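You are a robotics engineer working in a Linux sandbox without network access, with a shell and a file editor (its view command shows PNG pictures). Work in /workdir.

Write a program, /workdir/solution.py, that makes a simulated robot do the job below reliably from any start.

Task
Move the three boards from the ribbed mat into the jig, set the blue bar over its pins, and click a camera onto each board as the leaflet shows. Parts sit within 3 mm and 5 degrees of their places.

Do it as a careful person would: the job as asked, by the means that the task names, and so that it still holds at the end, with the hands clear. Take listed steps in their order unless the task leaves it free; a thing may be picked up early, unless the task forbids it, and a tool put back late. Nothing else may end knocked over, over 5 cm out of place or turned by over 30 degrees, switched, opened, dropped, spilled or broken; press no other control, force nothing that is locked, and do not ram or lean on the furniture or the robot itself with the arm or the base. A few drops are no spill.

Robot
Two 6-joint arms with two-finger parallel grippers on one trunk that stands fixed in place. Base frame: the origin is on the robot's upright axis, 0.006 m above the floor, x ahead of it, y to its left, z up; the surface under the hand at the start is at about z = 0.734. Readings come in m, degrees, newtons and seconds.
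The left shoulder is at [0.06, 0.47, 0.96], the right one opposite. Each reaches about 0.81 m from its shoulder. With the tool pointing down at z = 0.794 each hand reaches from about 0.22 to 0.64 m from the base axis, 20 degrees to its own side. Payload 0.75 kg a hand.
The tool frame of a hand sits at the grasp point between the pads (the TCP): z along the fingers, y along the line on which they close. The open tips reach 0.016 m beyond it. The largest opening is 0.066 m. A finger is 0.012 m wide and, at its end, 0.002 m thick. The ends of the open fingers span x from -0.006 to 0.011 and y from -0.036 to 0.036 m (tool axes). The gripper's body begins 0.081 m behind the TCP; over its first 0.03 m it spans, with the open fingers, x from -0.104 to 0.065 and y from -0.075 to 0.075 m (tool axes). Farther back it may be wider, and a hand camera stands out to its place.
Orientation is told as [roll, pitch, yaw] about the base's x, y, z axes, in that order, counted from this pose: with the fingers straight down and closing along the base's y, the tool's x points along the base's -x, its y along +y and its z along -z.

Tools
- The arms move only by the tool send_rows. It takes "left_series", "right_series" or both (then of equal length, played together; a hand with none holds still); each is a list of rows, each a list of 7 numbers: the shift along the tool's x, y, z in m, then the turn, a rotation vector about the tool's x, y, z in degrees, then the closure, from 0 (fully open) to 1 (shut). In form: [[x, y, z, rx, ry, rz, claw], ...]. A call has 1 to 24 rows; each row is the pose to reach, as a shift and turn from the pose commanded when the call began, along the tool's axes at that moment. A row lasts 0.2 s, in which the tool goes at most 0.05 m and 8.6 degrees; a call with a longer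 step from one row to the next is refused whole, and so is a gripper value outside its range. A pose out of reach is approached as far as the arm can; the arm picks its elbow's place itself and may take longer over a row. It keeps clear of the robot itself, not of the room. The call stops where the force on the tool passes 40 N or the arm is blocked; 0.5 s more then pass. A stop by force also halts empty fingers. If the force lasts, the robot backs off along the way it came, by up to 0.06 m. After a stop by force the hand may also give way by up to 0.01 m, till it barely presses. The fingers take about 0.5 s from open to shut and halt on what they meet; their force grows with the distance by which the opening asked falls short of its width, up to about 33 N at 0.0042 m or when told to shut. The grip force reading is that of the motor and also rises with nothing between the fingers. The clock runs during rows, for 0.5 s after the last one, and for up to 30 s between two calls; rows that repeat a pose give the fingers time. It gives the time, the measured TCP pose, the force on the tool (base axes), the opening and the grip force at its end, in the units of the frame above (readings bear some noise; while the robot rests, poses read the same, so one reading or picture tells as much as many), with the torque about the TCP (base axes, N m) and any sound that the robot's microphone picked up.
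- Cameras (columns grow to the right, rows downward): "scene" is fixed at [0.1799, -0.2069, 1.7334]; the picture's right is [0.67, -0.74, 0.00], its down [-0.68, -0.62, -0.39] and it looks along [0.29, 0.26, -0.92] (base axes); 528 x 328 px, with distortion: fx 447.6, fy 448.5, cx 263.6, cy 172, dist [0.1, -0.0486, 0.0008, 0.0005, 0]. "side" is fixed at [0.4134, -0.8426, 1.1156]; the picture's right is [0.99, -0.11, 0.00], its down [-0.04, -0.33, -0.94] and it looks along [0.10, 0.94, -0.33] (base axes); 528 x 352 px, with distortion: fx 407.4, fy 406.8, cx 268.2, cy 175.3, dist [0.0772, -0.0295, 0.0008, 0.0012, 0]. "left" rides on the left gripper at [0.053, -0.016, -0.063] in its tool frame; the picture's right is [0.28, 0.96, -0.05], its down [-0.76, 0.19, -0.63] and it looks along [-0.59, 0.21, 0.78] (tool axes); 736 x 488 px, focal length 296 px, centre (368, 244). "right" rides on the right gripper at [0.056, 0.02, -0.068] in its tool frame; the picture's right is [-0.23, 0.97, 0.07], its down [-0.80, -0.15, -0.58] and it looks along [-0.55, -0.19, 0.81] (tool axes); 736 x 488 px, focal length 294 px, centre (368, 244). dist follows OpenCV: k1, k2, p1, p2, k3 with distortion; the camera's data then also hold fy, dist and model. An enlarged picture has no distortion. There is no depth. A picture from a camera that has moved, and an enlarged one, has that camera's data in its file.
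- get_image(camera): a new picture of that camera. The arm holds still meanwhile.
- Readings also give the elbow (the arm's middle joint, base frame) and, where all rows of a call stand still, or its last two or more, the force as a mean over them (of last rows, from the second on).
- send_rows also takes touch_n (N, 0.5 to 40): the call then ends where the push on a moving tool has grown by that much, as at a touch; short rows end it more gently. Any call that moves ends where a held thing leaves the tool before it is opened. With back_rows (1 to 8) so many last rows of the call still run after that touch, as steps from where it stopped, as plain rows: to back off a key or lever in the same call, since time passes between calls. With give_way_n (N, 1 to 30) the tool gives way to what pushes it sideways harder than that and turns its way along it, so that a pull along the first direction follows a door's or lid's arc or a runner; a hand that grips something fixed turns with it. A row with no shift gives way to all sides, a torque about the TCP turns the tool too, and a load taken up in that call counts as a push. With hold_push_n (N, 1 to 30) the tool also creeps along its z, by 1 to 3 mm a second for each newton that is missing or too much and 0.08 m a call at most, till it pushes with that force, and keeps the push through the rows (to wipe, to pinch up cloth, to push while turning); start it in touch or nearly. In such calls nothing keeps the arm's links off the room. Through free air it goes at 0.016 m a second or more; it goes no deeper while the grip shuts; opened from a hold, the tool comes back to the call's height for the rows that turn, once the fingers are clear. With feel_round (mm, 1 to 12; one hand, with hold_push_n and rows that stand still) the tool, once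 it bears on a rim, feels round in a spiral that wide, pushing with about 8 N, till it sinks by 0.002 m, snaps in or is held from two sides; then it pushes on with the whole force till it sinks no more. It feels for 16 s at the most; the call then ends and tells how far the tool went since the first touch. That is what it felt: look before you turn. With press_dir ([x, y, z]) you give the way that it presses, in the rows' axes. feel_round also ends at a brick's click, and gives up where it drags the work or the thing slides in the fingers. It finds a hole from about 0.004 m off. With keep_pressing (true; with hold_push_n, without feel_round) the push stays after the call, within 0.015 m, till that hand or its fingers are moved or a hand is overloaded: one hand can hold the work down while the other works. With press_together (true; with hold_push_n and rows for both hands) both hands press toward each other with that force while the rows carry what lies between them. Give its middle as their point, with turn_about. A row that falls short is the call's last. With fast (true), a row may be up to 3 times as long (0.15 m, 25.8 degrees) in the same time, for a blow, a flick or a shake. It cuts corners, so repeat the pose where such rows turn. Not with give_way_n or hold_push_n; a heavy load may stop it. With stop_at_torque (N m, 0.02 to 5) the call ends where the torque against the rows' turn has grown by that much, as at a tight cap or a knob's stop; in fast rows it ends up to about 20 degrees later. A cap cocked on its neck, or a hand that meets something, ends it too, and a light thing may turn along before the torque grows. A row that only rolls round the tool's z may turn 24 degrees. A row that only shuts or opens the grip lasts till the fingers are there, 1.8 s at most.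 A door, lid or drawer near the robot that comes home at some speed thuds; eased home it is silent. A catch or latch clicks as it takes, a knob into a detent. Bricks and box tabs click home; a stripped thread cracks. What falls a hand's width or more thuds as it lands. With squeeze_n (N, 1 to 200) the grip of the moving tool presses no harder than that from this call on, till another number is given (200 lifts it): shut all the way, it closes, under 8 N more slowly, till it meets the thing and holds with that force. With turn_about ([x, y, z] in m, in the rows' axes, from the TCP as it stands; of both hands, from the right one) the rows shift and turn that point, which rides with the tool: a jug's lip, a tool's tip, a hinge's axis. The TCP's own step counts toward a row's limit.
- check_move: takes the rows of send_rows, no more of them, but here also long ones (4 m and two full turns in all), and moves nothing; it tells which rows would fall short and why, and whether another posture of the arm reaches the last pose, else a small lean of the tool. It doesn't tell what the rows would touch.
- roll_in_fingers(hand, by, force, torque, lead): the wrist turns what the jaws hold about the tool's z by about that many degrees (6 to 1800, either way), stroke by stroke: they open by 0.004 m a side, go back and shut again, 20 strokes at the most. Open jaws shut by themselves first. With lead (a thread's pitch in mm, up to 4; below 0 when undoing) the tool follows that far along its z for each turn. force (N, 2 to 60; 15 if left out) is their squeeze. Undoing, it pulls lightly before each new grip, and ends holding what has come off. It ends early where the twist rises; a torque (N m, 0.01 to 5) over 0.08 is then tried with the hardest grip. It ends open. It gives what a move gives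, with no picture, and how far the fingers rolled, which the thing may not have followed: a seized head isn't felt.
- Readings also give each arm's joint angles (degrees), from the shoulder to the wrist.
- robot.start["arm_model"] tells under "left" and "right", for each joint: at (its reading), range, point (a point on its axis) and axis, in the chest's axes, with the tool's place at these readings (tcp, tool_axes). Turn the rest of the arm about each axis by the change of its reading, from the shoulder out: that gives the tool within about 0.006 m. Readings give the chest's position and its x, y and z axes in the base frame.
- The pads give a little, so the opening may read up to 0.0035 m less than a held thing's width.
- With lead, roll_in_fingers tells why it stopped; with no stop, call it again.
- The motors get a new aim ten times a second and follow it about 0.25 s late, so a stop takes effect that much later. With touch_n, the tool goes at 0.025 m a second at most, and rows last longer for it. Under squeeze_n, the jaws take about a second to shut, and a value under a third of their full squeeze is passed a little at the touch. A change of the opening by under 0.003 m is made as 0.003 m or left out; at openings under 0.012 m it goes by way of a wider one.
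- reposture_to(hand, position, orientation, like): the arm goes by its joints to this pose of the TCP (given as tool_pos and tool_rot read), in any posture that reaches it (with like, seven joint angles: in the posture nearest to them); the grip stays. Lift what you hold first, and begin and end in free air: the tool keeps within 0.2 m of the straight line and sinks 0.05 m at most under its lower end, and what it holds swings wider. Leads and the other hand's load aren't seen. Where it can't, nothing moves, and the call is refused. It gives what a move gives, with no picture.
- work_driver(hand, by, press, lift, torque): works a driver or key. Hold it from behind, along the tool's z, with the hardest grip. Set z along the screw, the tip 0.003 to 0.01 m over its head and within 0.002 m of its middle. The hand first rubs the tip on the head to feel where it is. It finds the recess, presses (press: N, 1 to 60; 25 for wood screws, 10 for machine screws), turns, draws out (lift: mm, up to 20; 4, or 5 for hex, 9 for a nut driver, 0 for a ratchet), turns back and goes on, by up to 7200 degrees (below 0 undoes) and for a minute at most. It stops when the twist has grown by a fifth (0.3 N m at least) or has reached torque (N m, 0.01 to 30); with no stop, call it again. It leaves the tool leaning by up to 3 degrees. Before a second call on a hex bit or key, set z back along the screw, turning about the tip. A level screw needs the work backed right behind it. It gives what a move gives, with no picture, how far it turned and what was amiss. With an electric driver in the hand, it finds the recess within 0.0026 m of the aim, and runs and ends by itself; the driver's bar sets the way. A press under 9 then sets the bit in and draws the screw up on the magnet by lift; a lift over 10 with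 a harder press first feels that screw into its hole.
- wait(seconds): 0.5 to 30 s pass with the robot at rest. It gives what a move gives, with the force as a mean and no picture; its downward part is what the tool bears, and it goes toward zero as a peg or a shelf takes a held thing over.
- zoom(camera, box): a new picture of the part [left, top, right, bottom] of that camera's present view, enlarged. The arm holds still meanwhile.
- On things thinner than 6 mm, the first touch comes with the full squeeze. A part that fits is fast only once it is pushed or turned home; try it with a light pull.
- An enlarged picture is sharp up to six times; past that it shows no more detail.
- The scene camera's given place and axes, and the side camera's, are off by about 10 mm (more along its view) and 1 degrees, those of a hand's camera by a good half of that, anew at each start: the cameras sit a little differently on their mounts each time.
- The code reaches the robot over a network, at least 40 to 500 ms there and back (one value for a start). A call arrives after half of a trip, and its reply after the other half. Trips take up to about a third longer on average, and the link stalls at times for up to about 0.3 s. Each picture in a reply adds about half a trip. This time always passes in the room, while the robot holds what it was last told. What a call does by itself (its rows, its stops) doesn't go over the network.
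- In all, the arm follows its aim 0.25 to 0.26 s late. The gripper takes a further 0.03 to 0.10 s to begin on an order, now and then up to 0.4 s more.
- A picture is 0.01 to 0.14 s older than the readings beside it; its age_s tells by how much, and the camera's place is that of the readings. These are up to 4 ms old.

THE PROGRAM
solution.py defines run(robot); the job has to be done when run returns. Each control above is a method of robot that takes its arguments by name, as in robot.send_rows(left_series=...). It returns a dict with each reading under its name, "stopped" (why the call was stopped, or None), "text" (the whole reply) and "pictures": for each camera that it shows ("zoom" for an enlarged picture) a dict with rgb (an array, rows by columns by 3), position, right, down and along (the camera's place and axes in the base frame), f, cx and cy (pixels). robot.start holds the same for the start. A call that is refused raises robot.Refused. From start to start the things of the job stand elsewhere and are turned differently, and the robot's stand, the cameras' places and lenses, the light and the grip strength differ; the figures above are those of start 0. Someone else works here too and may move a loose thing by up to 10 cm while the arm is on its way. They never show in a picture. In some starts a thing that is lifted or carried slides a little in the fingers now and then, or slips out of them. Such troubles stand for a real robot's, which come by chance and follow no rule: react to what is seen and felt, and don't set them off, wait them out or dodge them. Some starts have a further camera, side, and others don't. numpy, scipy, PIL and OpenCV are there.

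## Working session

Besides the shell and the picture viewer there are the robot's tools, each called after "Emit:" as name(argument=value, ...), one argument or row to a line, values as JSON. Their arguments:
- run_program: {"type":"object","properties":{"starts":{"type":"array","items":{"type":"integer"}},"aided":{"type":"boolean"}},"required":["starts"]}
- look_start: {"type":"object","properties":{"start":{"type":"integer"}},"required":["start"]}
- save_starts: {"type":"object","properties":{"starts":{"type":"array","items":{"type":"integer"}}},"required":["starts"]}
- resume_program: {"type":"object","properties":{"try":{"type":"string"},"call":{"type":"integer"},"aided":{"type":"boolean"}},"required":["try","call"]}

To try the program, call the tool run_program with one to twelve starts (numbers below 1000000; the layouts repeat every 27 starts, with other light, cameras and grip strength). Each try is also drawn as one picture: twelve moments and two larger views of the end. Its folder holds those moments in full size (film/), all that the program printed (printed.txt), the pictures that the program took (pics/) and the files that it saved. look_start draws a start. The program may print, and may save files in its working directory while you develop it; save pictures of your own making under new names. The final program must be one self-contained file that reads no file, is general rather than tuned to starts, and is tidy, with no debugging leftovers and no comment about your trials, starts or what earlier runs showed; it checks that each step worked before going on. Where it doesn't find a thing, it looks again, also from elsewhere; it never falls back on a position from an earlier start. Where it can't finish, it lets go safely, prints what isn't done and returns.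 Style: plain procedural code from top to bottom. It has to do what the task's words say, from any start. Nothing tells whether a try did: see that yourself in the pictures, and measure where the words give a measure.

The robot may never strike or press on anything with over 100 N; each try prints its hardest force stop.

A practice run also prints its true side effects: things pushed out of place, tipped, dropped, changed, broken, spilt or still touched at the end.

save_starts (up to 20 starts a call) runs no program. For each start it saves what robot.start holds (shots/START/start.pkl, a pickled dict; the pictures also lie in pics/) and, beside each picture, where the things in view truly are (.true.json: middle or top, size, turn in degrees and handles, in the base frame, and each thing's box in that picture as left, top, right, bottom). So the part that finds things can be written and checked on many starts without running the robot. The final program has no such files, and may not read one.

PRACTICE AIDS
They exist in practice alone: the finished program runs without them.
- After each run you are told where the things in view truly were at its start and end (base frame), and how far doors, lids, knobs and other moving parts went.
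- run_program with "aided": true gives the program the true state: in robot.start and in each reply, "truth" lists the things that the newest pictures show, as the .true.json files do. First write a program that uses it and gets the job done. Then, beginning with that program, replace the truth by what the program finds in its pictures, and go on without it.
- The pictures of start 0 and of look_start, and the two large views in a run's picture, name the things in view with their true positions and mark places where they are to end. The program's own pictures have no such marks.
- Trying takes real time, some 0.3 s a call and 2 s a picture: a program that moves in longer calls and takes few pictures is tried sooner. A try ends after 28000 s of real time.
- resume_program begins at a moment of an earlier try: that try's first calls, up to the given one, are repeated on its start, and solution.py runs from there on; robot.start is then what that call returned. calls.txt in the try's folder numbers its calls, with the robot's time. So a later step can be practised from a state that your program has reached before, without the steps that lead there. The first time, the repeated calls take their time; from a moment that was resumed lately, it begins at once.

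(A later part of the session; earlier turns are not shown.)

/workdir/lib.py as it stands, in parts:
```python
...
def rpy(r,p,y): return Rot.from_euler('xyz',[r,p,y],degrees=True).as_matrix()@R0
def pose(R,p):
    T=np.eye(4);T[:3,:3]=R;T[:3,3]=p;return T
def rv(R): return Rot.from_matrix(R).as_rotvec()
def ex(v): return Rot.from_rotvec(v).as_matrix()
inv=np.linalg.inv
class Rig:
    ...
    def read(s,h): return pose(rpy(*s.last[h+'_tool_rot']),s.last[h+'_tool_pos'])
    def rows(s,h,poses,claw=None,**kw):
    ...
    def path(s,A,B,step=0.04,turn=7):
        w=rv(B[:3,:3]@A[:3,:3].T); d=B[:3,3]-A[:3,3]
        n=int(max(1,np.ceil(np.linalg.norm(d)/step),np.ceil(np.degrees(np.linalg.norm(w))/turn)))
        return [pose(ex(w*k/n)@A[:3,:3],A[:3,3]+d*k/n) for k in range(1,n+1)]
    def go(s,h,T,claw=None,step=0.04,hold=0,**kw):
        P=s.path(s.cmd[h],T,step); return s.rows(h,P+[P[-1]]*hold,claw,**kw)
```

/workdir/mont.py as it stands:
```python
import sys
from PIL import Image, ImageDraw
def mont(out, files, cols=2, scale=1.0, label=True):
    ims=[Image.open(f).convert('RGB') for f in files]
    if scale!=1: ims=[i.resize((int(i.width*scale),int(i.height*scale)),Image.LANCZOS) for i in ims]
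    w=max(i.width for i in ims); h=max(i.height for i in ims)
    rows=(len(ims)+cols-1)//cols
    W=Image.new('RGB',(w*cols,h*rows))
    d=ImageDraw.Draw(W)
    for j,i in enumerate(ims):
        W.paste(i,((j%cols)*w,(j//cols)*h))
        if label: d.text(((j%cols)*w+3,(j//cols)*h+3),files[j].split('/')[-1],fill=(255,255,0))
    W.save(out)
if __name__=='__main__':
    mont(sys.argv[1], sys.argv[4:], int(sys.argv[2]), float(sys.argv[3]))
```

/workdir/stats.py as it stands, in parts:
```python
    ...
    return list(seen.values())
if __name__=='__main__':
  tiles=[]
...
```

```bash
cd /workdir; cat $(ls -d runs/* | tail -1)/printed.txt
```

```text
/workdir/runs/005_start10 ['.link', 'solution.py', 'printed.txt', 'pics']
time: 1.5
left_tool_pos: [0.289, 0.0118, 1.0371]
left_tool_rot: [1.5, 0.5, -0.2]
left_contact_force: [-0.9, 2.4, -0.6]
left_moment: [0.0, 0.03, -0.01]
left_width: 0.066
left_grasp_force: 0.1
left_joint angles: [63.5, 36.6, 0.0, 39.6, -0.1, 105.4, 63.2]
left_elbow: [0.161, 0.2669, 1.165]
right_tool_pos: [0.4186, -0.2975, 0.8997]
right_tool_rot: [-0.3, 0.8, 0.2]
right_contact_force: [-1.1, 0.4, 1.0]
right_moment: [-0.02, 0.02, -0.02]
right_width: 0.066
right_grasp_force: 0.0
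right_joint angles: [25.6, 14.7, 0.0, 102.3, 0.1, 64.0, 25.4]
right_elbow: [0.1801, -0.4119, 1.235]
right joints allow a turn about the tool's z of: [150.0, -200.0]
chest position: [0.0, 0.0001, 0.9598]
chest axes: [[1.0, 0.0, 0.0], [0.0, 1.0, 0.0], [0.0, 0.0, 1.0]] [] 0.6703906059265137
['stopped', 'text', 'time', 'left_tool_pos', 'left_tool_rot', 'left_contact_force', 'left_moment', 'left_width', 'left_grasp_force', 'left_joint angles', 'left_elbow', 'right_tool_pos', 'right_tool_rot', 'right_contact_force', 'right_moment', 'right_width', 'right_grasp_force', 'right_joint angles', 'right_elbow', "right joints allow a turn about the tool's z of", 'chest position', 'chest axes', 'pictures']
a 0.7 1.5 [-1.4  2.5 -0.3] [0.4186, -0.2975, 0.8997] [-0.3, 0.8, 0.2] [-1.1, 0.4, 1.0] [25.6, 14.7, 0.0, 102.3, 0.1, 64.0, 25.4] []
w 1.4 3.4 [-1.2  2.6 -0.8] [0.4188, -0.2974, 0.8992] [-0.3, 0.8, 0.2] [0.0, -0.6, 0.1] [25.6, 14.8, 0.0, 102.3, 0.1, 63.9, 25.4] []
w 2.1 5.3 [-1.2  2.6 -0.8] [0.4188, -0.2974, 0.8992] [-0.3, 0.8, 0.2] [0.1, 0.2, 0.0] [25.6, 14.8, 0.0, 102.3, 0.1, 63.9, 25.4] []
0 1 2.7 6.4 [-2.3  2.2 -1.8] [0.4187, -0.2978, 0.8982] [-0.4, 0.9, 0.2] [-1.2, -0.6, 0.4] [25.6, 14.9, 0.0, 102.3, 0.1, 63.9, 25.3] []
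0 1 3.2 7.4 [-3.6  1.8 -2.6] [0.4184, -0.2982, 0.8974] [-0.5, 1.1, 0.2] [-2.1, -0.8, 0.7] [25.6, 15.0, 0.0, 102.3, 0.1, 64.0, 25.3] []
0 1 3.6 8.5 [-4.3  0.6 -2.5] [0.4187, -0.2994, 0.8975] [-0.5, 1.2, 0.2] [-2.9, -1.9, -0.3] [25.4, 15.0, 0.0, 102.2, 0.1, 64.2, 25.2] []
0 1 4.0 9.6 [-4.8  0.8 -2.2] [0.4192, -0.2992, 0.8978] [-0.5, 1.2, 0.2] [-2.4, -0.5, -0.3] [25.4, 15.1, 0.0, 102.1, 0.1, 64.3, 25.2] []
0 1 4.5 10.7 [-4.7  0.6 -1.8] [0.4203, -0.2994, 0.8982] [-0.5, 1.2, 0.2] [-2.2, -1.1, 0.2] [25.3, 15.2, 0.0, 101.8, 0.1, 64.4, 25.0] []
0 -1 5.1 11.7 [-4.1  0.3 -1.8] [0.4199, -0.2997, 0.8982] [-0.6, 1.4, 0.2] [-1.5, -1.0, -0.1] [25.3, 15.2, 0.0, 101.8, 0.1, 64.5, 25.0] []
0 -1 5.5 12.8 [-3.2  0.3 -1.8] [0.4198, -0.2997, 0.8982] [-0.6, 1.4, 0.2] [-1.9, -0.4, -0.7] [25.3, 15.2, 0.0, 101.8, 0.1, 64.5, 25.0] []
0 -1 6.0 13.9 [-2.2  0.3 -1.8] [0.4198, -0.2997, 0.8982] [-0.6, 1.4, 0.2] [-0.7, 1.4, 0.2] [25.3, 15.2, 0.0, 101.8, 0.1, 64.5, 25.0] []
0 -1 6.4 14.9 [-1.1  0.3 -1.8] [0.4199, -0.2997, 0.8982] [-0.6, 1.4, 0.2] [1.5, 1.7, 0.7] [25.3, 15.2, 0.0, 101.8, 0.1, 64.5, 25.0] []
0 -1 6.8 16.0 [-0.5  0.  -2.7] [0.4195, -0.3, 0.8973] [-0.6, 1.3, 0.2] [1.6, 1.6, -1.4] [25.3, 15.2, 0.0, 102.0, 0.1, 64.3, 25.0] []
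0 -1 7.4 17.1 [ 0.3 -0.1 -2.9] [0.4193, -0.3001, 0.8971] [-0.6, 1.4, 0.2] [2.3, 2.0, -0.1] [25.3, 15.2, 0.0, 102.1, 0.1, 64.3, 25.0] []
1 1 7.9 18.1 [ 0.3 -1.1 -2.9] [0.4193, -0.3001, 0.8971] [-0.6, 1.4, 0.2] [1.7, -0.1, 0.2] [25.3, 15.2, 0.0, 102.1, 0.1, 64.3, 25.0] []
1 1 8.3 19.2 [ 0.3 -2.1 -2.9] [0.4193, -0.3001, 0.8971] [-0.6, 1.4, 0.2] [2.1, 0.4, 0.1] [25.3, 15.2, 0.0, 102.1, 0.1, 64.3, 25.0] []
1 1 8.8 20.2 [ 0.3 -3.1 -2.9] [0.4193, -0.3001, 0.8971] [-0.6, 1.4, 0.1] [2.4, 0.4, -0.1] [25.3, 15.2, 0.0, 102.1, 0.1, 64.3, 25.1] []
1 1 9.3 21.4 [-0.3 -2.8 -2.9] [0.4187, -0.2988, 0.8971] [-0.6, 1.4, 0.1] [1.1, 0.4, -0.5] [25.5, 15.2, 0.0, 102.1, 0.1, 64.3, 25.3] []
1 1 9.9 22.4 [-1.3 -2.6 -3. ] [0.4177, -0.2976, 0.897] [-0.7, 1.5, 0.1] [-0.2, -0.2, -0.8] [25.7, 15.2, 0.0, 102.1, 0.1, 64.5, 25.5] []
1 -1 10.3 23.5 [-1.3 -1.6 -3. ] [0.4177, -0.2976, 0.897] [-0.7, 1.5, 0.1] [0.8, 0.5, 0.0] [25.7, 15.2, 0.0, 102.1, 0.1, 64.5, 25.5] []
1 -1 10.8 24.6 [-1.  -0.4 -3.2] [0.418, -0.2974, 0.8968] [-0.6, 1.4, 0.1] [3.0, 0.8, -0.8] [25.7, 15.2, 0.0, 102.1, 0.1, 64.3, 25.5] []
1 -1 11.2 25.6 [-1.4  0.5 -3.6] [0.4176, -0.2975, 0.8964] [-0.6, 1.4, 0.1] [2.8, 1.6, 0.2] [25.7, 15.2, 0.0, 102.2, 0.1, 64.2, 25.5] []
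1 -1 11.7 26.7 [-1.7  1.3 -3.9] [0.4173, -0.2977, 0.8961] [-0.6, 1.5, 0.1] [2.5, 1.6, -0.9] [25.7, 15.2, 0.0, 102.3, 0.1, 64.2, 25.5] []
1 -1 12.3 27.8 [-2.   2.2 -4. ] [0.417, -0.2978, 0.896] [-0.7, 1.5, 0.2] [2.2, 1.6, -1.0] [25.7, 15.2, 0.0, 102.3, 0.1, 64.2, 25.4] []
1 -1 12.7 28.9 [-1.6  2.3 -4.1] [0.4174, -0.2987, 0.8959] [-0.7, 1.5, 0.2] [1.7, 2.0, 0.2] [25.6, 15.2, 0.0, 102.3, 0.1, 64.2, 25.3] []
2 1 13.2 29.9 [-1.6  1.8 -5.1] [0.4174, -0.2992, 0.8959] [-0.7, 1.6, 0.2] [1.9, 0.5, 0.0] [25.5, 15.2, 0.0, 102.3, 0.1, 64.3, 25.2] []
2 1 13.6 31.0 [-1.9  1.  -5.9] [0.4171, -0.3, 0.8961] [-0.7, 1.7, 0.2] [2.4, 0.8, -0.7] [25.4, 15.1, 0.0, 102.3, 0.1, 64.4, 25.2] []
2 1 14.1 32.1 [-2.3  0.9 -6.2] [0.4167, -0.3001, 0.8968] [-0.8, 1.8, 0.2] [2.2, 1.2, -0.7] [25.4, 15.0, 0.0, 102.3, 0.1, 64.6, 25.2] []
2 1 14.7 33.2 [-2.8  0.7 -7.2] [0.4162, -0.3003, 0.8968] [-0.8, 1.9, 0.2] [1.0, 1.2, -1.1] [25.4, 15.0, 0.0, 102.3, 0.1, 64.8, 25.2] []
2 1 15.1 34.3 [-3.   0.4 -7.5] [0.416, -0.3006, 0.8975] [-0.8, 1.9, 0.2] [1.7, 1.2, -0.9] [25.4, 14.9, 0.0, 102.3, 0.1, 64.9, 25.2] []
2 -1 15.6 35.4 [-2.9  0.4 -6. ] [0.4161, -0.3006, 0.898] [-0.8, 1.9, 0.2] [1.5, -0.6, -1.6] [25.4, 14.9, 0.0, 102.3, 0.1, 64.9, 25.2] []
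2 -1 16.0 36.5 [-2.6  0.5 -5. ] [0.4164, -0.3005, 0.898] [-0.8, 1.8, 0.2] [1.7, 1.3, -0.4] [25.4, 14.9, 0.0, 102.3, 0.1, 64.8, 25.2] []
2 -1 16.4 37.6 [-2.2  0.5 -4.2] [0.4168, -0.3005, 0.8978] [-0.7, 1.6, 0.2] [3.1, 1.1, -0.5] [25.4, 14.8, 0.0, 102.4, 0.1, 64.6, 25.2] []
2 -1 17.0 38.7 [-1.7  0.8 -3.2] [0.4173, -0.3002, 0.8978] [-0.6, 1.5, 0.2] [2.8, 1.8, -0.1] [25.4, 14.8, 0.0, 102.4, 0.1, 64.4, 25.2] []
2 -1 17.6 39.9 [-1.4  1.2 -2.2] [0.4176, -0.2998, 0.8978] [-0.6, 1.4, 0.2] [1.4, 0.5, -0.5] [25.4, 14.8, 0.0, 102.4, 0.1, 64.3, 25.2] []
2 -1 18.0 41.0 [-1.4  1.1 -1.7] [0.4176, -0.2999, 0.8973] [-0.5, 1.3, 0.2] [1.5, 1.2, 1.2] [25.4, 14.8, 0.0, 102.5, 0.1, 64.1, 25.2] []
{'stopped': None, 'text': 'right hand would fall short: row 1 (row 1: the arm is stretched; short by 0.196 m and 0.0 degrees; no clear posture reaches the last pose from here)', 'right hand would fall short': 'row 1 (row 1: the arm is stretched; short by 0.196 m and 0.0 degrees; no clear posture reaches the last pose from here)', 'pictures': {}}
dict_keys(['stopped', 'text', 'taken', 'pictures']) taken
```

```bash
cd /workdir; cat >> lib.py <<'E'

import pickle
def campose(p): return pose(Rot.from_matrix(np.array([p['right'],p['down'],p['along']]).T).as_matrix(),p['position'])
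def project(p,X):
    Y=(np.atleast_2d(X)-p['position'])@np.array([p['right'],p['down'],p['along']]).T
    return np.c_[Y[:,0]/Y[:,2]*p['f']+p['cx'],Y[:,1]/Y[:,2]*p['f']+p['cy']]
class Shots:
    def __init__(s,g):
        s.g=g; s.all=[]; s.full={h:g.r.start['pictures'][h] for h in ('left','right')}
        s.X={h:inv(g.read(h))@campose(s.full[h]) for h in ('left','right')}
    def add(s,h,p,tag,r):
        s.all.append(dict(p={k:v for k,v in p.items() if k!='rgb'},n=s.g.r._n-1,h=h,tag=tag,read={k:v for k,v in s.g.last.items() if k not in('pictures','text','truth')},cmd=s.g.cmd[h].copy(),truth=r.get('truth'),rgb=p['rgb']))
    def pic(s,h,tag=''):
        r=s.g.r.get_image(camera=h); p=r['pictures'][h]; s.full[h]=p; s.add(h,p,tag,r); return p
    def box(s,h,box,tag=''):
        r=s.g.r.zoom(camera=h,box=[float(b) for b in box]); p=r['pictures']['zoom']; s.add(h,p,tag,r); return p
    def at(s,h,X,k,tag=''):
        C=s.g.read(h)@s.X[h]; f=s.full[h]
        Y=inv(C)@np.r_[X,1]; u=Y[0]/Y[2]*f['f']+f['cx']; v=Y[1]/Y[2]*f['f']+f['cy']
        w,hh=368/k,244/k; u=np.clip(u,w,736-w); v=np.clip(v,hh,488-hh)
        return s.box(h,[u-w,v-hh,u+w,v+hh],tag)
    def save(s): pickle.dump(s.all,open('shots.pkl','wb'))
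E
cat > solution.py <<'E'
import sys,os; sys.path.insert(0,'/workdir')
from lib import *
def run(robot):
    g=Rig(robot); S=Shots(g)
    print(S.X)
    t=time.time()
    g.go('right',pose(rpy(0,0,0),[0.30,-0.5,0.85]),hold=2)
    g.go('left',pose(rpy(0,0,0),[0.30,0.45,0.85]),hold=2)
    for h in ('left','right'):
        for c in (0,0.3,0.6,0.85,1.0):
            g.go(h,g.cmd[h],claw=c,hold=4); print(h,c,g.last[h+'_width'],g.last[h+'_grasp_force'])
            S.pic(h,f'fing{c}')
            if c in (0,0.85,1.0):
                w=g.last[h+'_width']/2
                for sgn in ((1,-1) if c==0 else (0,)):
                    S.at(h,(g.read(h)@[0,sgn*w,0.008,1])[:3],5 if c==0 else 4,f'tip{c}')
        g.go(h,g.cmd[h],claw=0,hold=3)
    print(time.time()-t)
    # board
    B=np.array([0.457,0.1,0.758])
    g.go('left',pose(rpy(0,0,0),[0.457,0.15,0.88]),hold=2)
    g.go('left',pose(rpy(0,0,-177+360*0),[0.457,0.1,0.88]) if False else pose(rpy(0,0,90),[0.457,0.1,0.88]),hold=2)
    print(g.last['left_joint angles'])
    S.pic('left','b90')
    g.go('left',pose(rpy(0,0,0),[0.52,0.1,0.88]),hold=2)
    S.pic('left','b0')
    S.at('left',B,1.8,'b0z')
    # module
    g.go('right',pose(rpy(0,0,0),[0.55,-0.47,0.83]),hold=2)
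    S.pic('right','m')
    S.at('right',[0.499,-0.463,0.755],6,'m')
    S.at('right',[0.519,-0.505,0.755],6,'m')
    g.go('right',pose(rpy(0,-10,0),[0.55,-0.27,0.87]),hold=2)
    S.pic('right','jig')
    S.save()
E
```

```text
(no output)
```

Emit:
run_program(
  starts=[10],
)

```text
start 10: the program ran to its end; ended at 61 s after 44 calls; force stops 0; side effects: none; picture: runs/006_start10/film.png
truly, at the start (base frame, m): terminal board middle [0.471, 0.2, 0.758], turned 89.0 degrees; terminal board middle [0.457, 0.1, 0.758], turned 87.0 degrees; terminal board middle [0.474, -0.005, 0.758], turned 106.0 degrees; hold-down bar middle [0.243, -0.226, 0.747], turned -107.0 degrees; scanner camera module middle [0.499, -0.463, 0.755], turned -61.0 degrees; scanner camera module middle [0.519, -0.505, 0.755], turned -63.0 degrees; scanner camera module middle [0.546, -0.438, 0.755], turned 112.0 degrees; scanner camera module middle [0.562, -0.485, 0.755], turned 118.0 degrees; third receipt printer middle [0.382, -0.03, 0.762], turned to -12.9 degrees (shut 0.0, open 40.0); second receipt printer middle [0.361, 0.106, 0.762], turned to -12.9 degrees (shut 0.0, open 40.0); first receipt printer middle [0.375, 0.203, 0.762], turned to -12.9 degrees (shut 0.0, open 40.0); ribbed foam mat middle [0.501, 0.104, 0.745], turned -86.0 degrees; module rest middle [0.532, -0.472, 0.746], turned -65.0 degrees
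truly, at the end (base frame, m): terminal board middle [0.471, 0.2, 0.758], turned 89.0 degrees; terminal board middle [0.457, 0.1, 0.758], turned 87.0 degrees; terminal board middle [0.474, -0.005, 0.758], turned 106.0 degrees; hold-down bar middle [0.243, -0.226, 0.747], turned -107.0 degrees; scanner camera module middle [0.499, -0.463, 0.755], turned -61.0 degrees; scanner camera module middle [0.519, -0.505, 0.755], turned -63.0 degrees; scanner camera module middle [0.546, -0.438, 0.755], turned 112.0 degrees; scanner camera module middle [0.562, -0.485, 0.755], turned 118.0 degrees; ribbed foam mat middle [0.501, 0.104, 0.745], turned -86.0 degrees; second receipt printer middle [0.361, 0.106, 0.762], turned to -12.9 degrees (shut 0.0, open 40.0); first receipt printer middle [0.375, 0.203, 0.762], turned to -12.9 degrees (shut 0.0, open 40.0); third receipt printer middle [0.382, -0.03, 0.762], turned to -12.9 degrees (shut 0.0, open 40.0); camera leaflet middle [0.779, -0.262, 0.871], turned -98.0 degrees; module rest middle [0.532, -0.472, 0.746], turned -65.0 degrees; carton of aerial films middle [0.742, -0.602, 0.821], turned -104.0 degrees; carton of sim holders middle [0.742, -0.606, 0.876], turned -109.0 degrees
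truly, parts that move: third receipt printer turns from 0 (shut) to 40 (open) degrees: -12.9 at the start, -12.9 to -12.9 on the way, -12.9 at the end; second receipt printer turns from 0 (shut) to 40 (open) degrees: -12.9 at the start, -12.9 to -12.9 on the way, -12.9 at the end; first receipt printer turns from 0 (shut) to 40 (open) degrees: -12.9 at the start, -12.9 to -12.9 on the way, -12.9 at the end
{'left': array([[ 0.31147202, -0.73278998, -0.60498266,  0.04760624],
       [ 0.94927499,  0.21103237,  0.23311443, -0.00961142],
       [-0.04315299, -0.64690353,  0.76134988, -0.0633393 ],
       [ 0.        ,  0.        ,  0.        ,  1.        ]]), 'right': array([[-0.2121751 , -0.76857115, -0.60355622,  0.04319739],
       [ 0.97271649, -0.10679773, -0.20595358,  0.0130157 ],
       [ 0.09383154, -0.63078731,  0.77026165, -0.06397184],
       [ 0.        ,  0.        ,  0.        ,  1.        ]])}
left 0 0.066 0.0
left 0.3 0.0459 0.0
left 0.6 0.0258 0.1
left 0.85 0.0099 0.0
left 1.0 0.0 26.1
right 0 0.066 0.1
right 0.3 0.0459 0.1
right 0.6 0.0258 0.0
right 0.85 0.0099 0.1
right 1.0 0.0 25.9
25.960885524749756
[42.8, 43.2, 0.0, 57.6, -0.1, 80.7, 132.5]
```

```bash
cd /workdir; R=$(ls -d runs/* | tail -1); ls $R/pics/*.png; python3 mont.py v/a.png 3 0.75 $(ls $R/pics/*.png | sed -n 5,13p);  python3 mont.py v/b.png 3 0.75 $(ls $R/pics/*.png | sed -n 23,31p)
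```

```text
runs/006_start10/pics/000_left.png
runs/006_start10/pics/000_right.png
runs/006_start10/pics/000_scene.png
runs/006_start10/pics/000_side.png
runs/006_start10/pics/005_left.png
runs/006_start10/pics/006_zoom.png
runs/006_start10/pics/007_zoom.png
runs/006_start10/pics/010_left.png
runs/006_start10/pics/012_left.png
runs/006_start10/pics/015_left.png
runs/006_start10/pics/016_zoom.png
runs/006_start10/pics/018_left.png
runs/006_start10/pics/019_zoom.png
runs/006_start10/pics/023_right.png
runs/006_start10/pics/024_zoom.png
runs/006_start10/pics/025_zoom.png
runs/006_start10/pics/028_right.png
runs/006_start10/pics/030_right.png
runs/006_start10/pics/033_right.png
runs/006_start10/pics/034_zoom.png
runs/006_start10/pics/036_right.png
runs/006_start10/pics/037_zoom.png
runs/006_start10/pics/043_left.png
runs/006_start10/pics/045_left.png
runs/006_start10/pics/046_zoom.png
runs/006_start10/pics/049_right.png
runs/006_start10/pics/050_zoom.png
runs/006_start10/pics/051_zoom.png
runs/006_start10/pics/054_right.png
```

View /workdir/v/a.png

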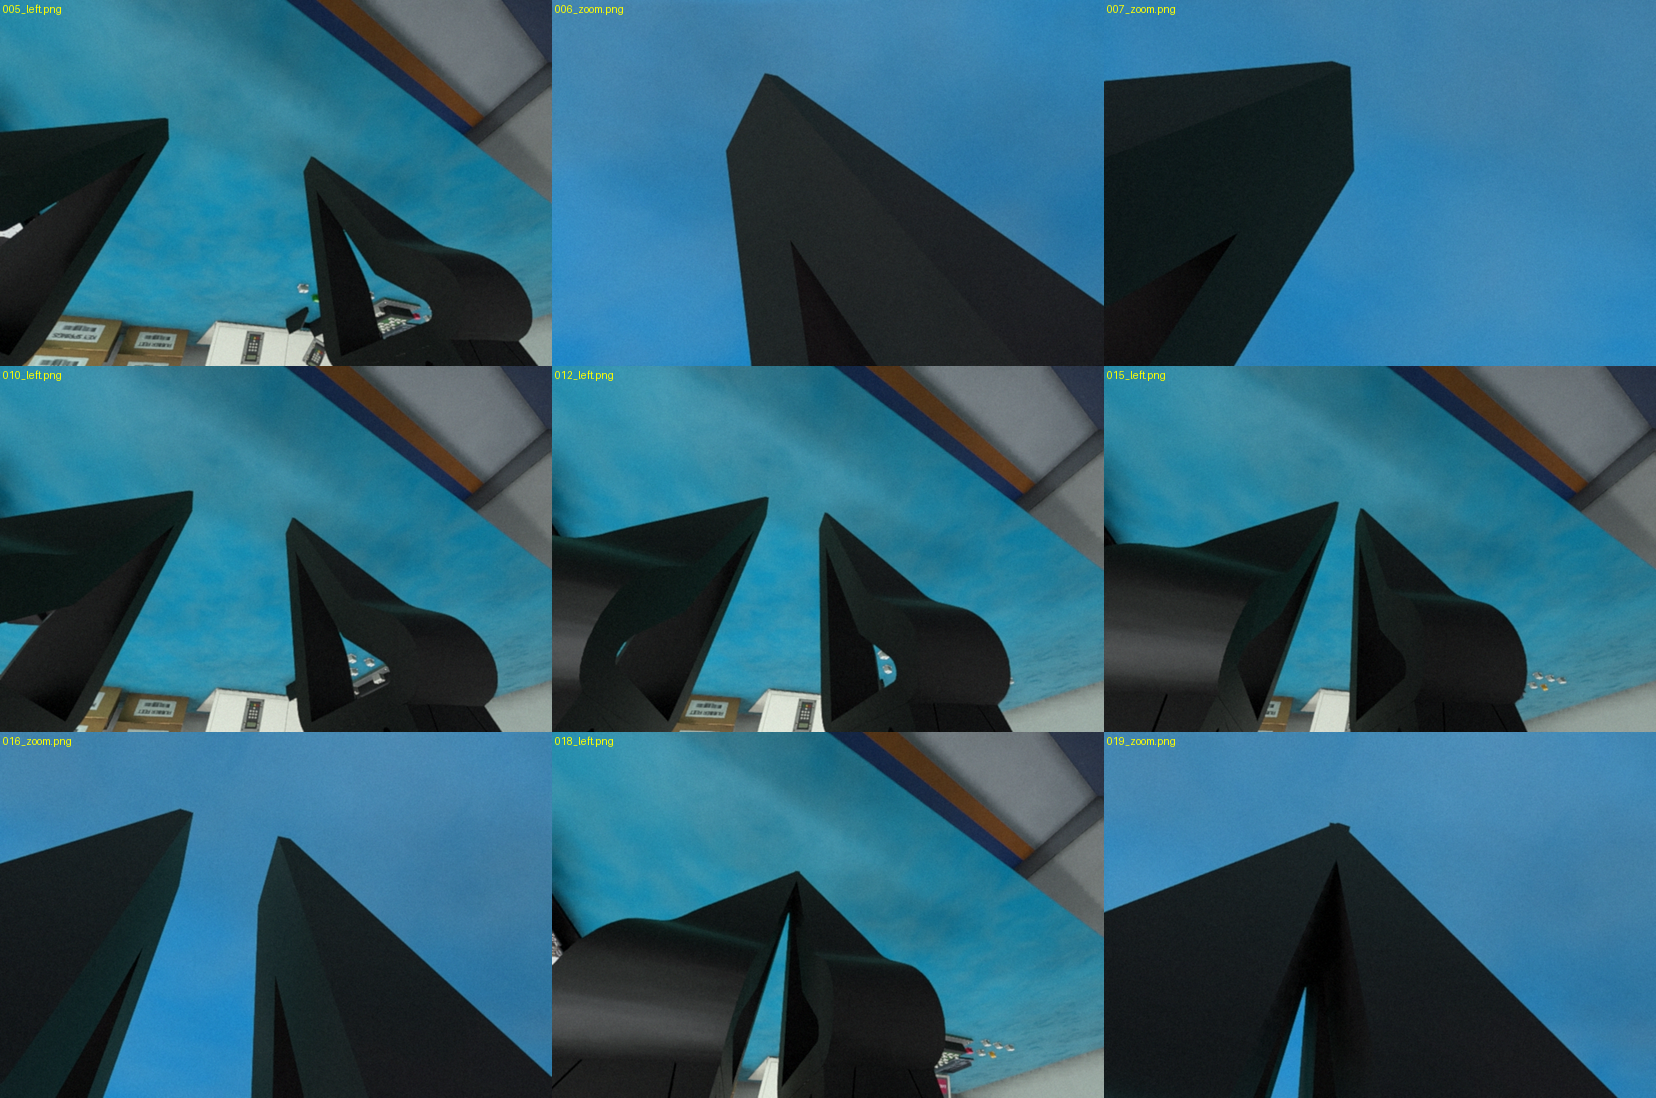

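View /workdir/v/b.png

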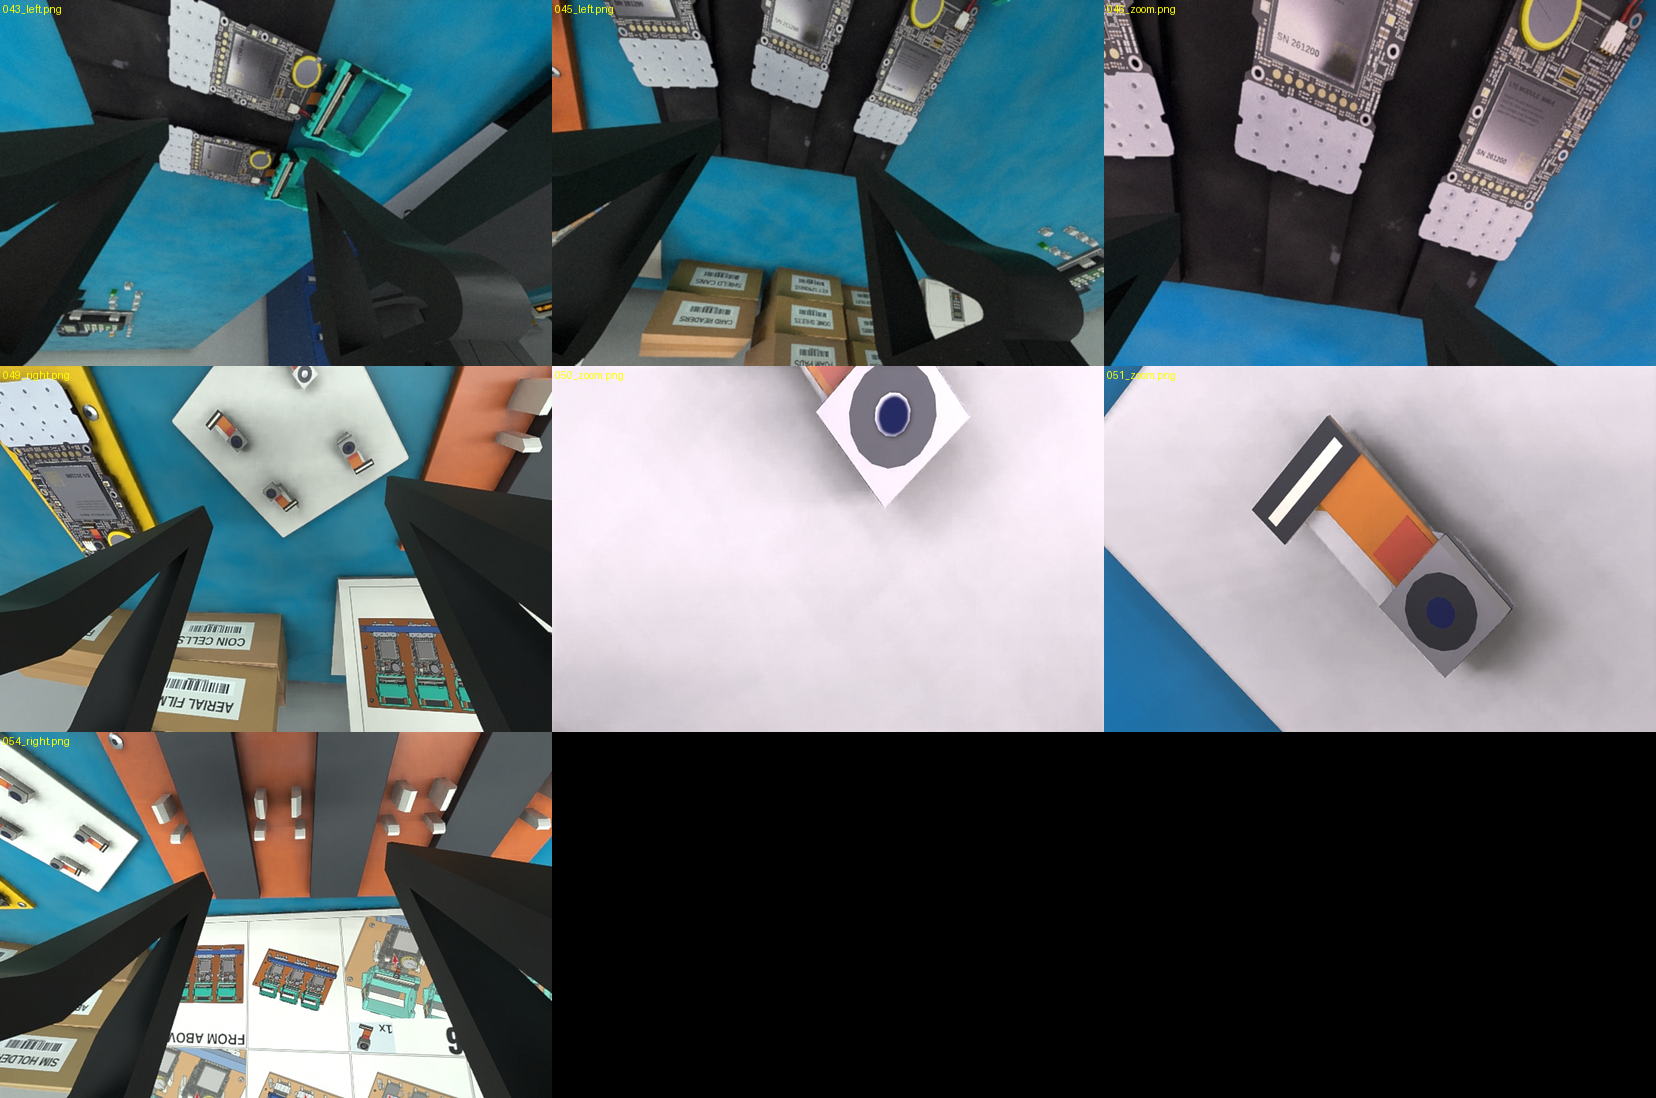

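```bash
cd /workdir; cat >> lib.py <<'E'

class Kin:
    def __init__(s,m):
        k=[0,1,3,4,5,6]
        s.at=np.radians(np.array(m['at'])[k]); s.pt=np.array(m['point'])[k]+[0,0,0.96]; s.ax=np.array(m['axis'])[k]
        s.ax/=np.linalg.norm(s.ax,axis=1)[:,None]; s.lim=np.radians(np.array(m['range'])[k])
        s.T0=pose(Rot.from_matrix(np.array(m['tool_axes']).T).as_matrix(),np.array(m['tcp'])+[0,0,0.96])
    def fk(s,q,jac=False):
        T=np.eye(4); A=[];P=[]
        for i in range(6):
            A.append(T[:3,:3]@s.ax[i]); P.append(T[:3,:3]@s.pt[i]+T[:3,3])
            R=ex(s.ax[i]*(q[i]-s.at[i])); T=T@pose(R,s.pt[i]-R@s.pt[i])
        T=T@s.T0
        if not jac: return T
        A=np.array(A);P=np.array(P)
        return T,np.vstack([np.cross(A,T[:3,3]-P).T,A.T])
    def ik(s,T,q,n=40):
        q=np.array(q,float)
        for _ in range(n):
            F,J=s.fk(q,True); e=np.r_[T[:3,3]-F[:3,3],rv(T[:3,:3]@F[:3,:3].T)]
            if np.abs(e).max()<1e-6: break
            d=np.linalg.solve(J.T@J+1e-6*np.eye(6),J.T@e); q+=d*min(1,0.3/np.abs(d).max())
        return q,np.abs(e).max()
def joints(r,h): return np.radians(np.array(r[h+'_joint angles'])[[0,1,3,4,5,6]])
def stretch(h,T):
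    return np.linalg.norm(T[:3,3]-0.1997*T[:3,2]-[0.06,0.47 if h=='left' else -0.47,0.96])
def go_yaw(g,h,p,yaw,pitch=0,hold=2):
    """tool yaw (unwrapped), pitch (forward lean)"""
    if not hasattr(g,'yp'): g.yp={'left':(0,0),'right':(0,0)}
    y0,p0=g.yp[h]; a=g.cmd[h][:3,3]; p=np.array(p,float)
    n=int(max(1,np.ceil(np.linalg.norm(p-a)/0.04),np.ceil((abs(yaw-y0)+abs(pitch-p0))/7)))
    P=[pose(rpy(0,-(p0+(pitch-p0)*k/n),y0+(yaw-y0)*k/n),a+(p-a)*k/n) for k in range(1,n+1)]
    if stretch(h,P[-1])>0.6: print('FAR',h,p,yaw,pitch,stretch(h,P[-1]))
    g.yp[h]=(yaw,pitch)
    return g.rows(h,P+[P[-1]]*hold)
E
cat > solution.py <<'E'
import sys,os; sys.path.insert(0,'/workdir')
from lib import *
def run(robot):
    g=Rig(robot); S=Shots(g)
    def view(h,X,yaw,back,up,pitch=0):
        d=np.array([np.cos(np.radians(yaw)),np.sin(np.radians(yaw)),0])
        go_yaw(g,h,np.array(X)-back*d+[0,0,up],yaw,pitch)
        print(h,yaw,g.last[h+'_joint angles'],g.last['stopped'])
    go_yaw(g,'right',[0.35,-0.45,0.9],0)
    B=np.array([0.471,0.2,0.755]); sock=B+[-0.04,0.008,0]
    go_yaw(g,'left',[0.4,0.2,0.95],0)
    for yaw,back,up in [(0,0.0,0.10),(-90,0.04,0.10),(-90,0.16,0.04),(-135,0.03,0.10),(-180,0.0,0.10),(-180,0.03,0.05)]:
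        view('left',B,yaw,back,up)
        S.pic('left','B')
        for dx in (-0.09,-0.035,0.03):
            S.at('left',B+[dx,0,0],3.5 if back<0.1 else 5,'B')
        S.at('left',sock,6,'Bs')
    go_yaw(g,'left',[0.35,0.4,0.95],0)
    M=np.array([0.519,-0.505,0.755])
    for yaw,back,up in [(0,0.0,0.04),(30,0.10,0.025),(-60,0.0,0.04),(-60,0.10,0.025),(-120,0.0,0.04),(120,0.06,0.025),(70,0.0,0.04)]:
        view('right',M,yaw,back,up)
        S.pic('right','M')
        S.at('right',M,6,'M')
    Sm=np.array([0.625,-0.605,0.745])
    for yaw,back,up,pitch in [(0,0.02,0.05,0),(-45,0.03,0.05,0),(-90,0.02,0.05,0),(0,0.12,0.04,0),(-70,0.12,0.05,0)]:
        view('right',Sm,yaw,back,up,pitch)
        S.pic('right','S')
        S.at('right',Sm,4,'S')
    J=np.array([0.59,-0.25,0.75])
    go_yaw(g,'right',[0.45,-0.4,0.92],0)
    for yaw,back,up,off in [(-8,0.12,0.2,0),(-8,0.12,0.1,-0.1),(-8,0.12,0.1,0.08),(50,0.2,0.12,0),(82,0.22,0.08,0),(-8,0.26,0.05,0)]:
        view('right',J+[0,off,0],yaw,back,up)
        S.pic('right','J')
        for o in (-0.1,0,0.1): S.at('right',J+[-0.04,o+off*0.3,0],2.5,'J')
    Bar=np.array([0.243,-0.226,0.747]); d=np.array([0.292,0.956,0])
    go_yaw(g,'right',[0.3,-0.3,0.92],0)
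    for X,yaw,back,up in [(Bar,-17,0.0,0.15),(Bar+0.14*d,-17,0,0.06),(Bar+0.14*d,30,0.06,0.03),(Bar-0.14*d,-120,0.04,0.05)]:
        view('right',X,yaw,back,up)
        S.pic('right','R')
        S.at('right',X,4,'R')
    S.save()
E
```

```text
(no output)
```

Emit:
run_program(
  starts=[10],
  aided=true,
)

```text
start 10: the program ran to its end; ended at 148 s after 121 calls; force stops 0; side effects: none; picture: runs/007_start10/film.png
truly, at the start (base frame, m): terminal board middle [0.471, 0.2, 0.758], turned 89.0 degrees; terminal board middle [0.457, 0.1, 0.758], turned 87.0 degrees; terminal board middle [0.474, -0.005, 0.758], turned 106.0 degrees; hold-down bar middle [0.243, -0.226, 0.747], turned -107.0 degrees; scanner camera module middle [0.499, -0.463, 0.755], turned -61.0 degrees; scanner camera module middle [0.519, -0.505, 0.755], turned -63.0 degrees; scanner camera module middle [0.546, -0.438, 0.755], turned 112.0 degrees; scanner camera module middle [0.562, -0.485, 0.755], turned 118.0 degrees; third receipt printer middle [0.382, -0.03, 0.762], turned to -12.9 degrees (shut 0.0, open 40.0); second receipt printer middle [0.361, 0.106, 0.762], turned to -12.9 degrees (shut 0.0, open 40.0); first receipt printer middle [0.375, 0.203, 0.762], turned to -12.9 degrees (shut 0.0, open 40.0); ribbed foam mat middle [0.501, 0.104, 0.745], turned -86.0 degrees; module rest middle [0.532, -0.472, 0.746], turned -65.0 degrees
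truly, at the end (base frame, m): terminal board middle [0.471, 0.2, 0.758], turned 89.0 degrees; terminal board middle [0.457, 0.1, 0.758], turned 87.0 degrees; terminal board middle [0.474, -0.005, 0.758], turned 106.0 degrees; hold-down bar middle [0.243, -0.226, 0.747], turned -107.0 degrees; scanner camera module middle [0.499, -0.463, 0.755], turned -61.0 degrees; scanner camera module middle [0.519, -0.505, 0.755], turned -63.0 degrees; scanner camera module middle [0.546, -0.438, 0.755], turned 112.0 degrees; scanner camera module middle [0.562, -0.485, 0.755], turned 118.0 degrees; third receipt printer middle [0.382, -0.03, 0.762], turned to -12.9 degrees (shut 0.0, open 40.0); first receipt printer middle [0.375, 0.203, 0.762], turned to -12.9 degrees (shut 0.0, open 40.0); second receipt printer middle [0.361, 0.106, 0.762], turned to -12.9 degrees (shut 0.0, open 40.0); ribbed foam mat middle [0.501, 0.104, 0.745], turned -86.0 degrees; module rest middle [0.532, -0.472, 0.746], turned -65.0 degrees
truly, parts that move: third receipt printer turns from 0 (shut) to 40 (open) degrees: -12.9 at the start, -12.9 to -12.9 on the way, -12.9 at the end; second receipt printer turns from 0 (shut) to 40 (open) degrees: -12.9 at the start, -12.9 to -12.9 on the way, -12.9 at the end; first receipt printer turns from 0 (shut) to 40 (open) degrees: -12.9 at the start, -12.9 to -12.9 on the way, -12.9 at the end
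left 0 [33.4, 33.2, 0.0, 80.1, -0.1, 68.2, 33.2] None
left -90 [29.8, 31.3, 0.0, 85.3, -0.2, 65.2, -60.5] None
left -90 [15.3, 29.9, 0.0, 100.6, -0.2, 50.8, -74.7] None
left -135 [29.8, 34.7, 0.0, 78.2, -0.1, 68.3, -105.2] None
left -180 [33.1, 34.8, 0.0, 78.4, -0.1, 68.1, -146.6] None
left -180 [31.5, 42.8, 0.0, 73.2, -0.1, 65.4, -148.7] None
right 0 [-4.6, 34.7, 0.0, 92.1, 0.1, 54.6, -4.8] None
right 30 [-12.6, 26.3, 0.0, 112.8, -0.2, 42.8, -42.8] None
right -60 [-4.5, 34.7, 0.0, 92.0, 0.1, 54.7, 55.3] None
right -60 [7.1, 30.5, 0.0, 105.5, 0.1, 45.8, 66.8] None
right -120 [-4.1, 34.5, 0.0, 92.5, 0.1, 54.3, 115.3] None
right 120 [-9.7, 42.1, 0.0, 81.1, 0.0, 58.1, -130.0] None
right 70 [-4.5, 35.7, 0.0, 91.7, 0.0, 54.4, -74.7] None
right 0 [-13.4, 53.7, 0.0, 55.2, -0.1, 72.5, -14.1] None
right -45 [-12.0, 53.7, 0.0, 57.2, 0.0, 71.1, 32.6] None
right -90 [-11.6, 58.7, 0.0, 45.6, -0.1, 77.2, 78.3] None
right 0 [-16.6, 37.8, 0.0, 90.4, 0.1, 54.0, -16.6] None
right -70 [-2.6, 45.4, 0.0, 71.2, 0.2, 64.7, 66.8] None
right -8 [29.7, 25.2, 0.0, 76.0, 0.2, 80.0, 37.3] None
right -8 [18.5, 24.7, 0.0, 97.3, 0.2, 59.2, 26.3] None
right -8 [37.7, 39.3, 0.0, 71.6, 0.2, 70.3, 45.2] None
right 50 [9.7, 19.6, 0.0, 102.3, -0.1, 60.2, -40.1] None
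right 82 [0.8, 38.0, 0.0, 78.4, 0.0, 65.1, -81.1] None
right -8 [43.0, 22.1, 0.0, 114.6, 0.1, 44.8, 50.4] None
right -17 [52.7, -1.7, 0.0, 124.2, 0.1, 58.3, 69.2] None
right -17 [58.7, 29.8, 0.0, 98.6, 0.1, 52.7, 75.3] None
right 30 [63.4, 27.5, 0.0, 111.4, 0.2, 42.8, 33.6] None
right -120 [57.4, 16.3, 0.0, 128.3, -0.2, 36.2, 89.1] None
```

```bash
cd /workdir; R=$(ls -d runs/* | tail -1); cat > sm.py <<'E'
import pickle,sys,numpy as np,cv2
def load(run): return pickle.load(open(f'/workdir/runs/{run}/shots.pkl','rb'))
def sheet(ims,out,cols=3,scale=0.75,labels=None):
    T=[]
    for k,im in enumerate(ims):
        t=cv2.resize(im,None,fx=scale,fy=scale,interpolation=cv2.INTER_AREA if scale<1 else cv2.INTER_CUBIC).copy()
        if labels: cv2.putText(t,str(labels[k]),(4,18),0,0.55,(255,255,0),2)
        T.append(t)
    h=max(t.shape[0] for t in T); w=max(t.shape[1] for t in T)
    W=np.zeros((h*((len(T)+cols-1)//cols),w*cols,3),np.uint8)
    for k,t in enumerate(T): W[k//cols*h:k//cols*h+t.shape[0],k%cols*w:k%cols*w+t.shape[1]]=t
    cv2.imwrite(out,W[...,::-1])
if __name__=='__main__':
    A=load(sys.argv[1]); idx=eval(sys.argv[5])
    sheet([A[i]['rgb'] for i in idx],sys.argv[2],int(sys.argv[3]),float(sys.argv[4]),[f"{i} {A[i]['tag']}" for i in idx])
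E
python3 -c "
from sm import *
A=load('007_start10'); print([(i,a['tag'],round(a['p']['f'])) for i,a in enumerate(A)])"; python3 sm.py 007_start10 v/a.png 4 0.55 "[0,2,4,5,7,9,10,11,12,13,14,15,20,22,24,29]"
```

```text
[(0, 'B', 262), (1, 'B', 918), (2, 'B', 918), (3, 'B', 918), (4, 'Bs', 1572), (5, 'B', 262), (6, 'B', 918), (7, 'B', 918), (8, 'B', 918), (9, 'Bs', 1573), (10, 'B', 262), (11, 'B', 1311), (12, 'B', 1311), (13, 'B', 1311), (14, 'Bs', 1573), (15, 'B', 262), (16, 'B', 918), (17, 'B', 918), (18, 'B', 918), (19, 'Bs', 1572), (20, 'B', 262), (21, 'B', 918), (22, 'B', 918), (23, 'B', 918), (24, 'Bs', 1572), (25, 'B', 262), (26, 'B', 917), (27, 'B', 918), (28, 'B', 917), (29, 'Bs', 1572), (30, 'M', 304), (31, 'M', 1821), (32, 'M', 304), (33, 'M', 1821), (34, 'M', 304), (35, 'M', 1822), (36, 'M', 304), (37, 'M', 1821), (38, 'M', 304), (39, 'M', 1822), (40, 'M', 304), (41, 'M', 1821), (42, 'M', 304), (43, 'M', 1821), (44, 'S', 304), (45, 'S', 1214), (46, 'S', 304), (47, 'S', 1214), (48, 'S', 304), (49, 'S', 1214), (50, 'S', 304), (51, 'S', 1214), (52, 'S', 304), (53, 'S', 1214), (54, 'J', 304), (55, 'J', 759), (56, 'J', 759), (57, 'J', 759), (58, 'J', 304), (59, 'J', 759), (60, 'J', 759), (61, 'J', 759), (62, 'J', 304), (63, 'J', 759), (64, 'J', 759), (65, 'J', 759), (66, 'J', 304), (67, 'J', 759), (68, 'J', 759), (69, 'J', 759), (70, 'J', 304), (71, 'J', 759), (72, 'J', 759), (73, 'J', 759), (74, 'J', 304), (75, 'J', 759), (76, 'J', 759), (77, 'J', 759), (78, 'R', 304), (79, 'R', 1214), (80, 'R', 304), (81, 'R', 1214), (82, 'R', 304), (83, 'R', 1214), (84, 'R', 304), (85, 'R', 1214)]
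```

View /workdir/v/a.png

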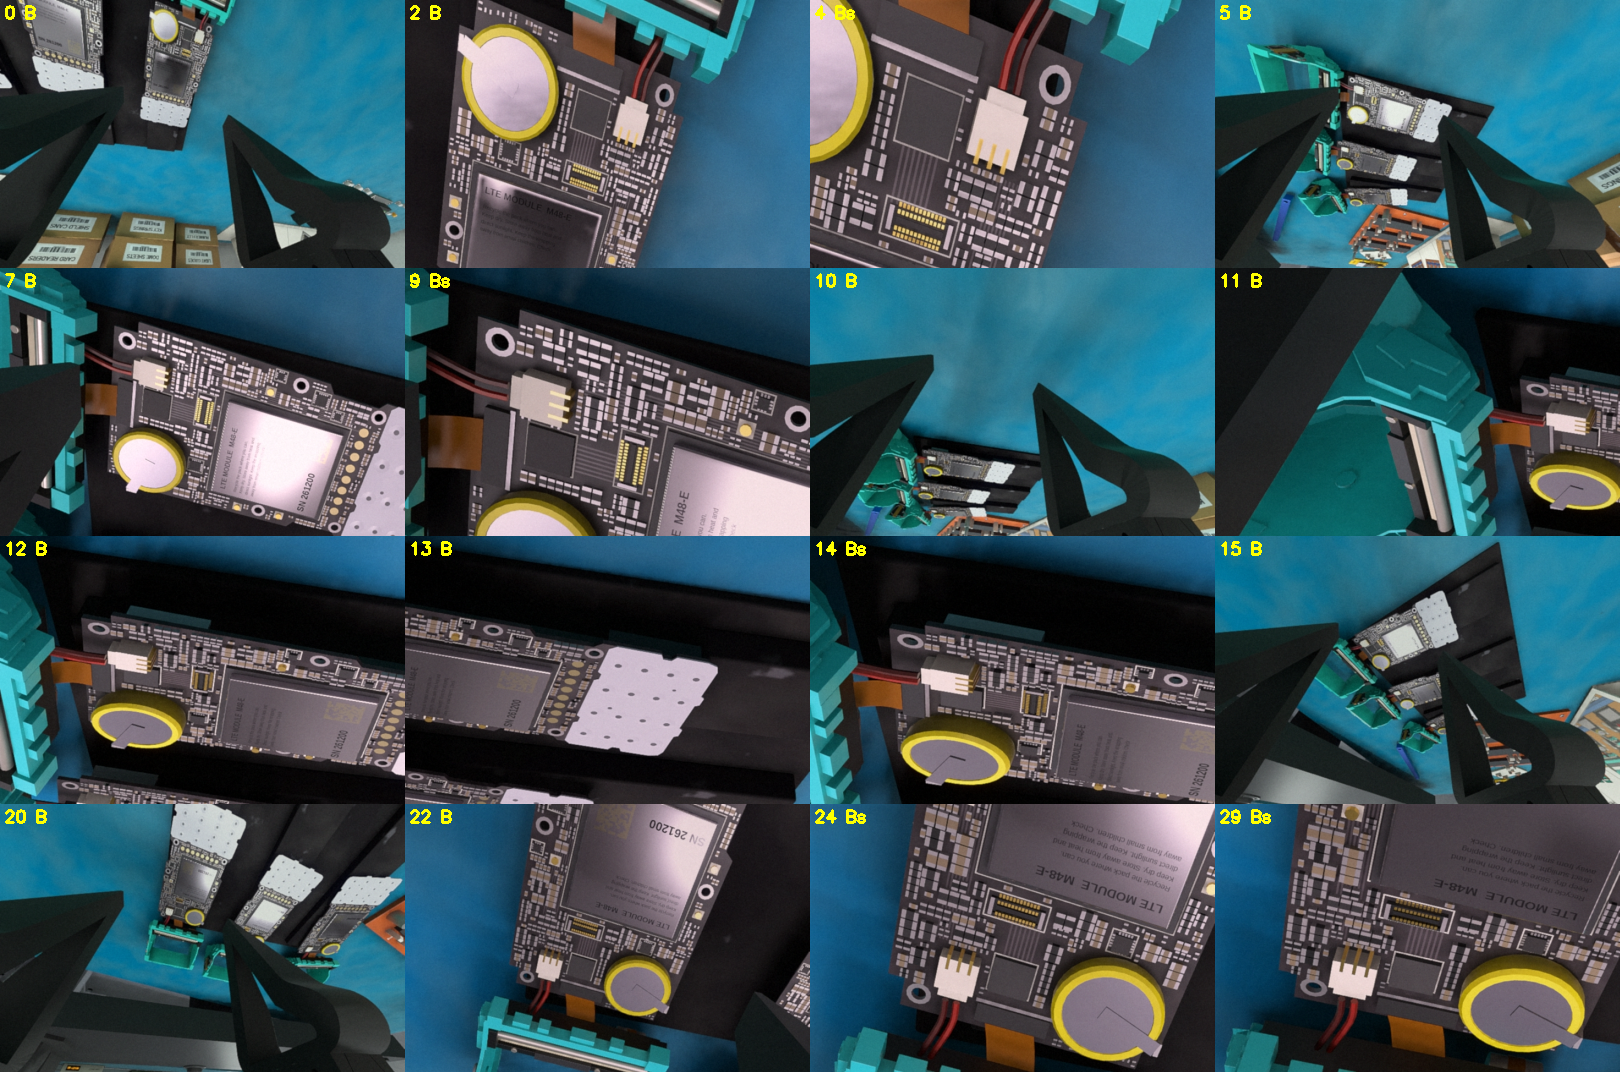

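```bash
cd /workdir; python3 sm.py 007_start10 v/a.png 4 0.55 "[31,33,35,37,39,41,43,45,47,49,51,53,79,81,83,85]"; python3 sm.py 007_start10 v/b.png 4 0.55 "[54,55,56,57,59,63,64,65,67,68,69,71,73,75,76,77]"
```

```text
(no output)
```

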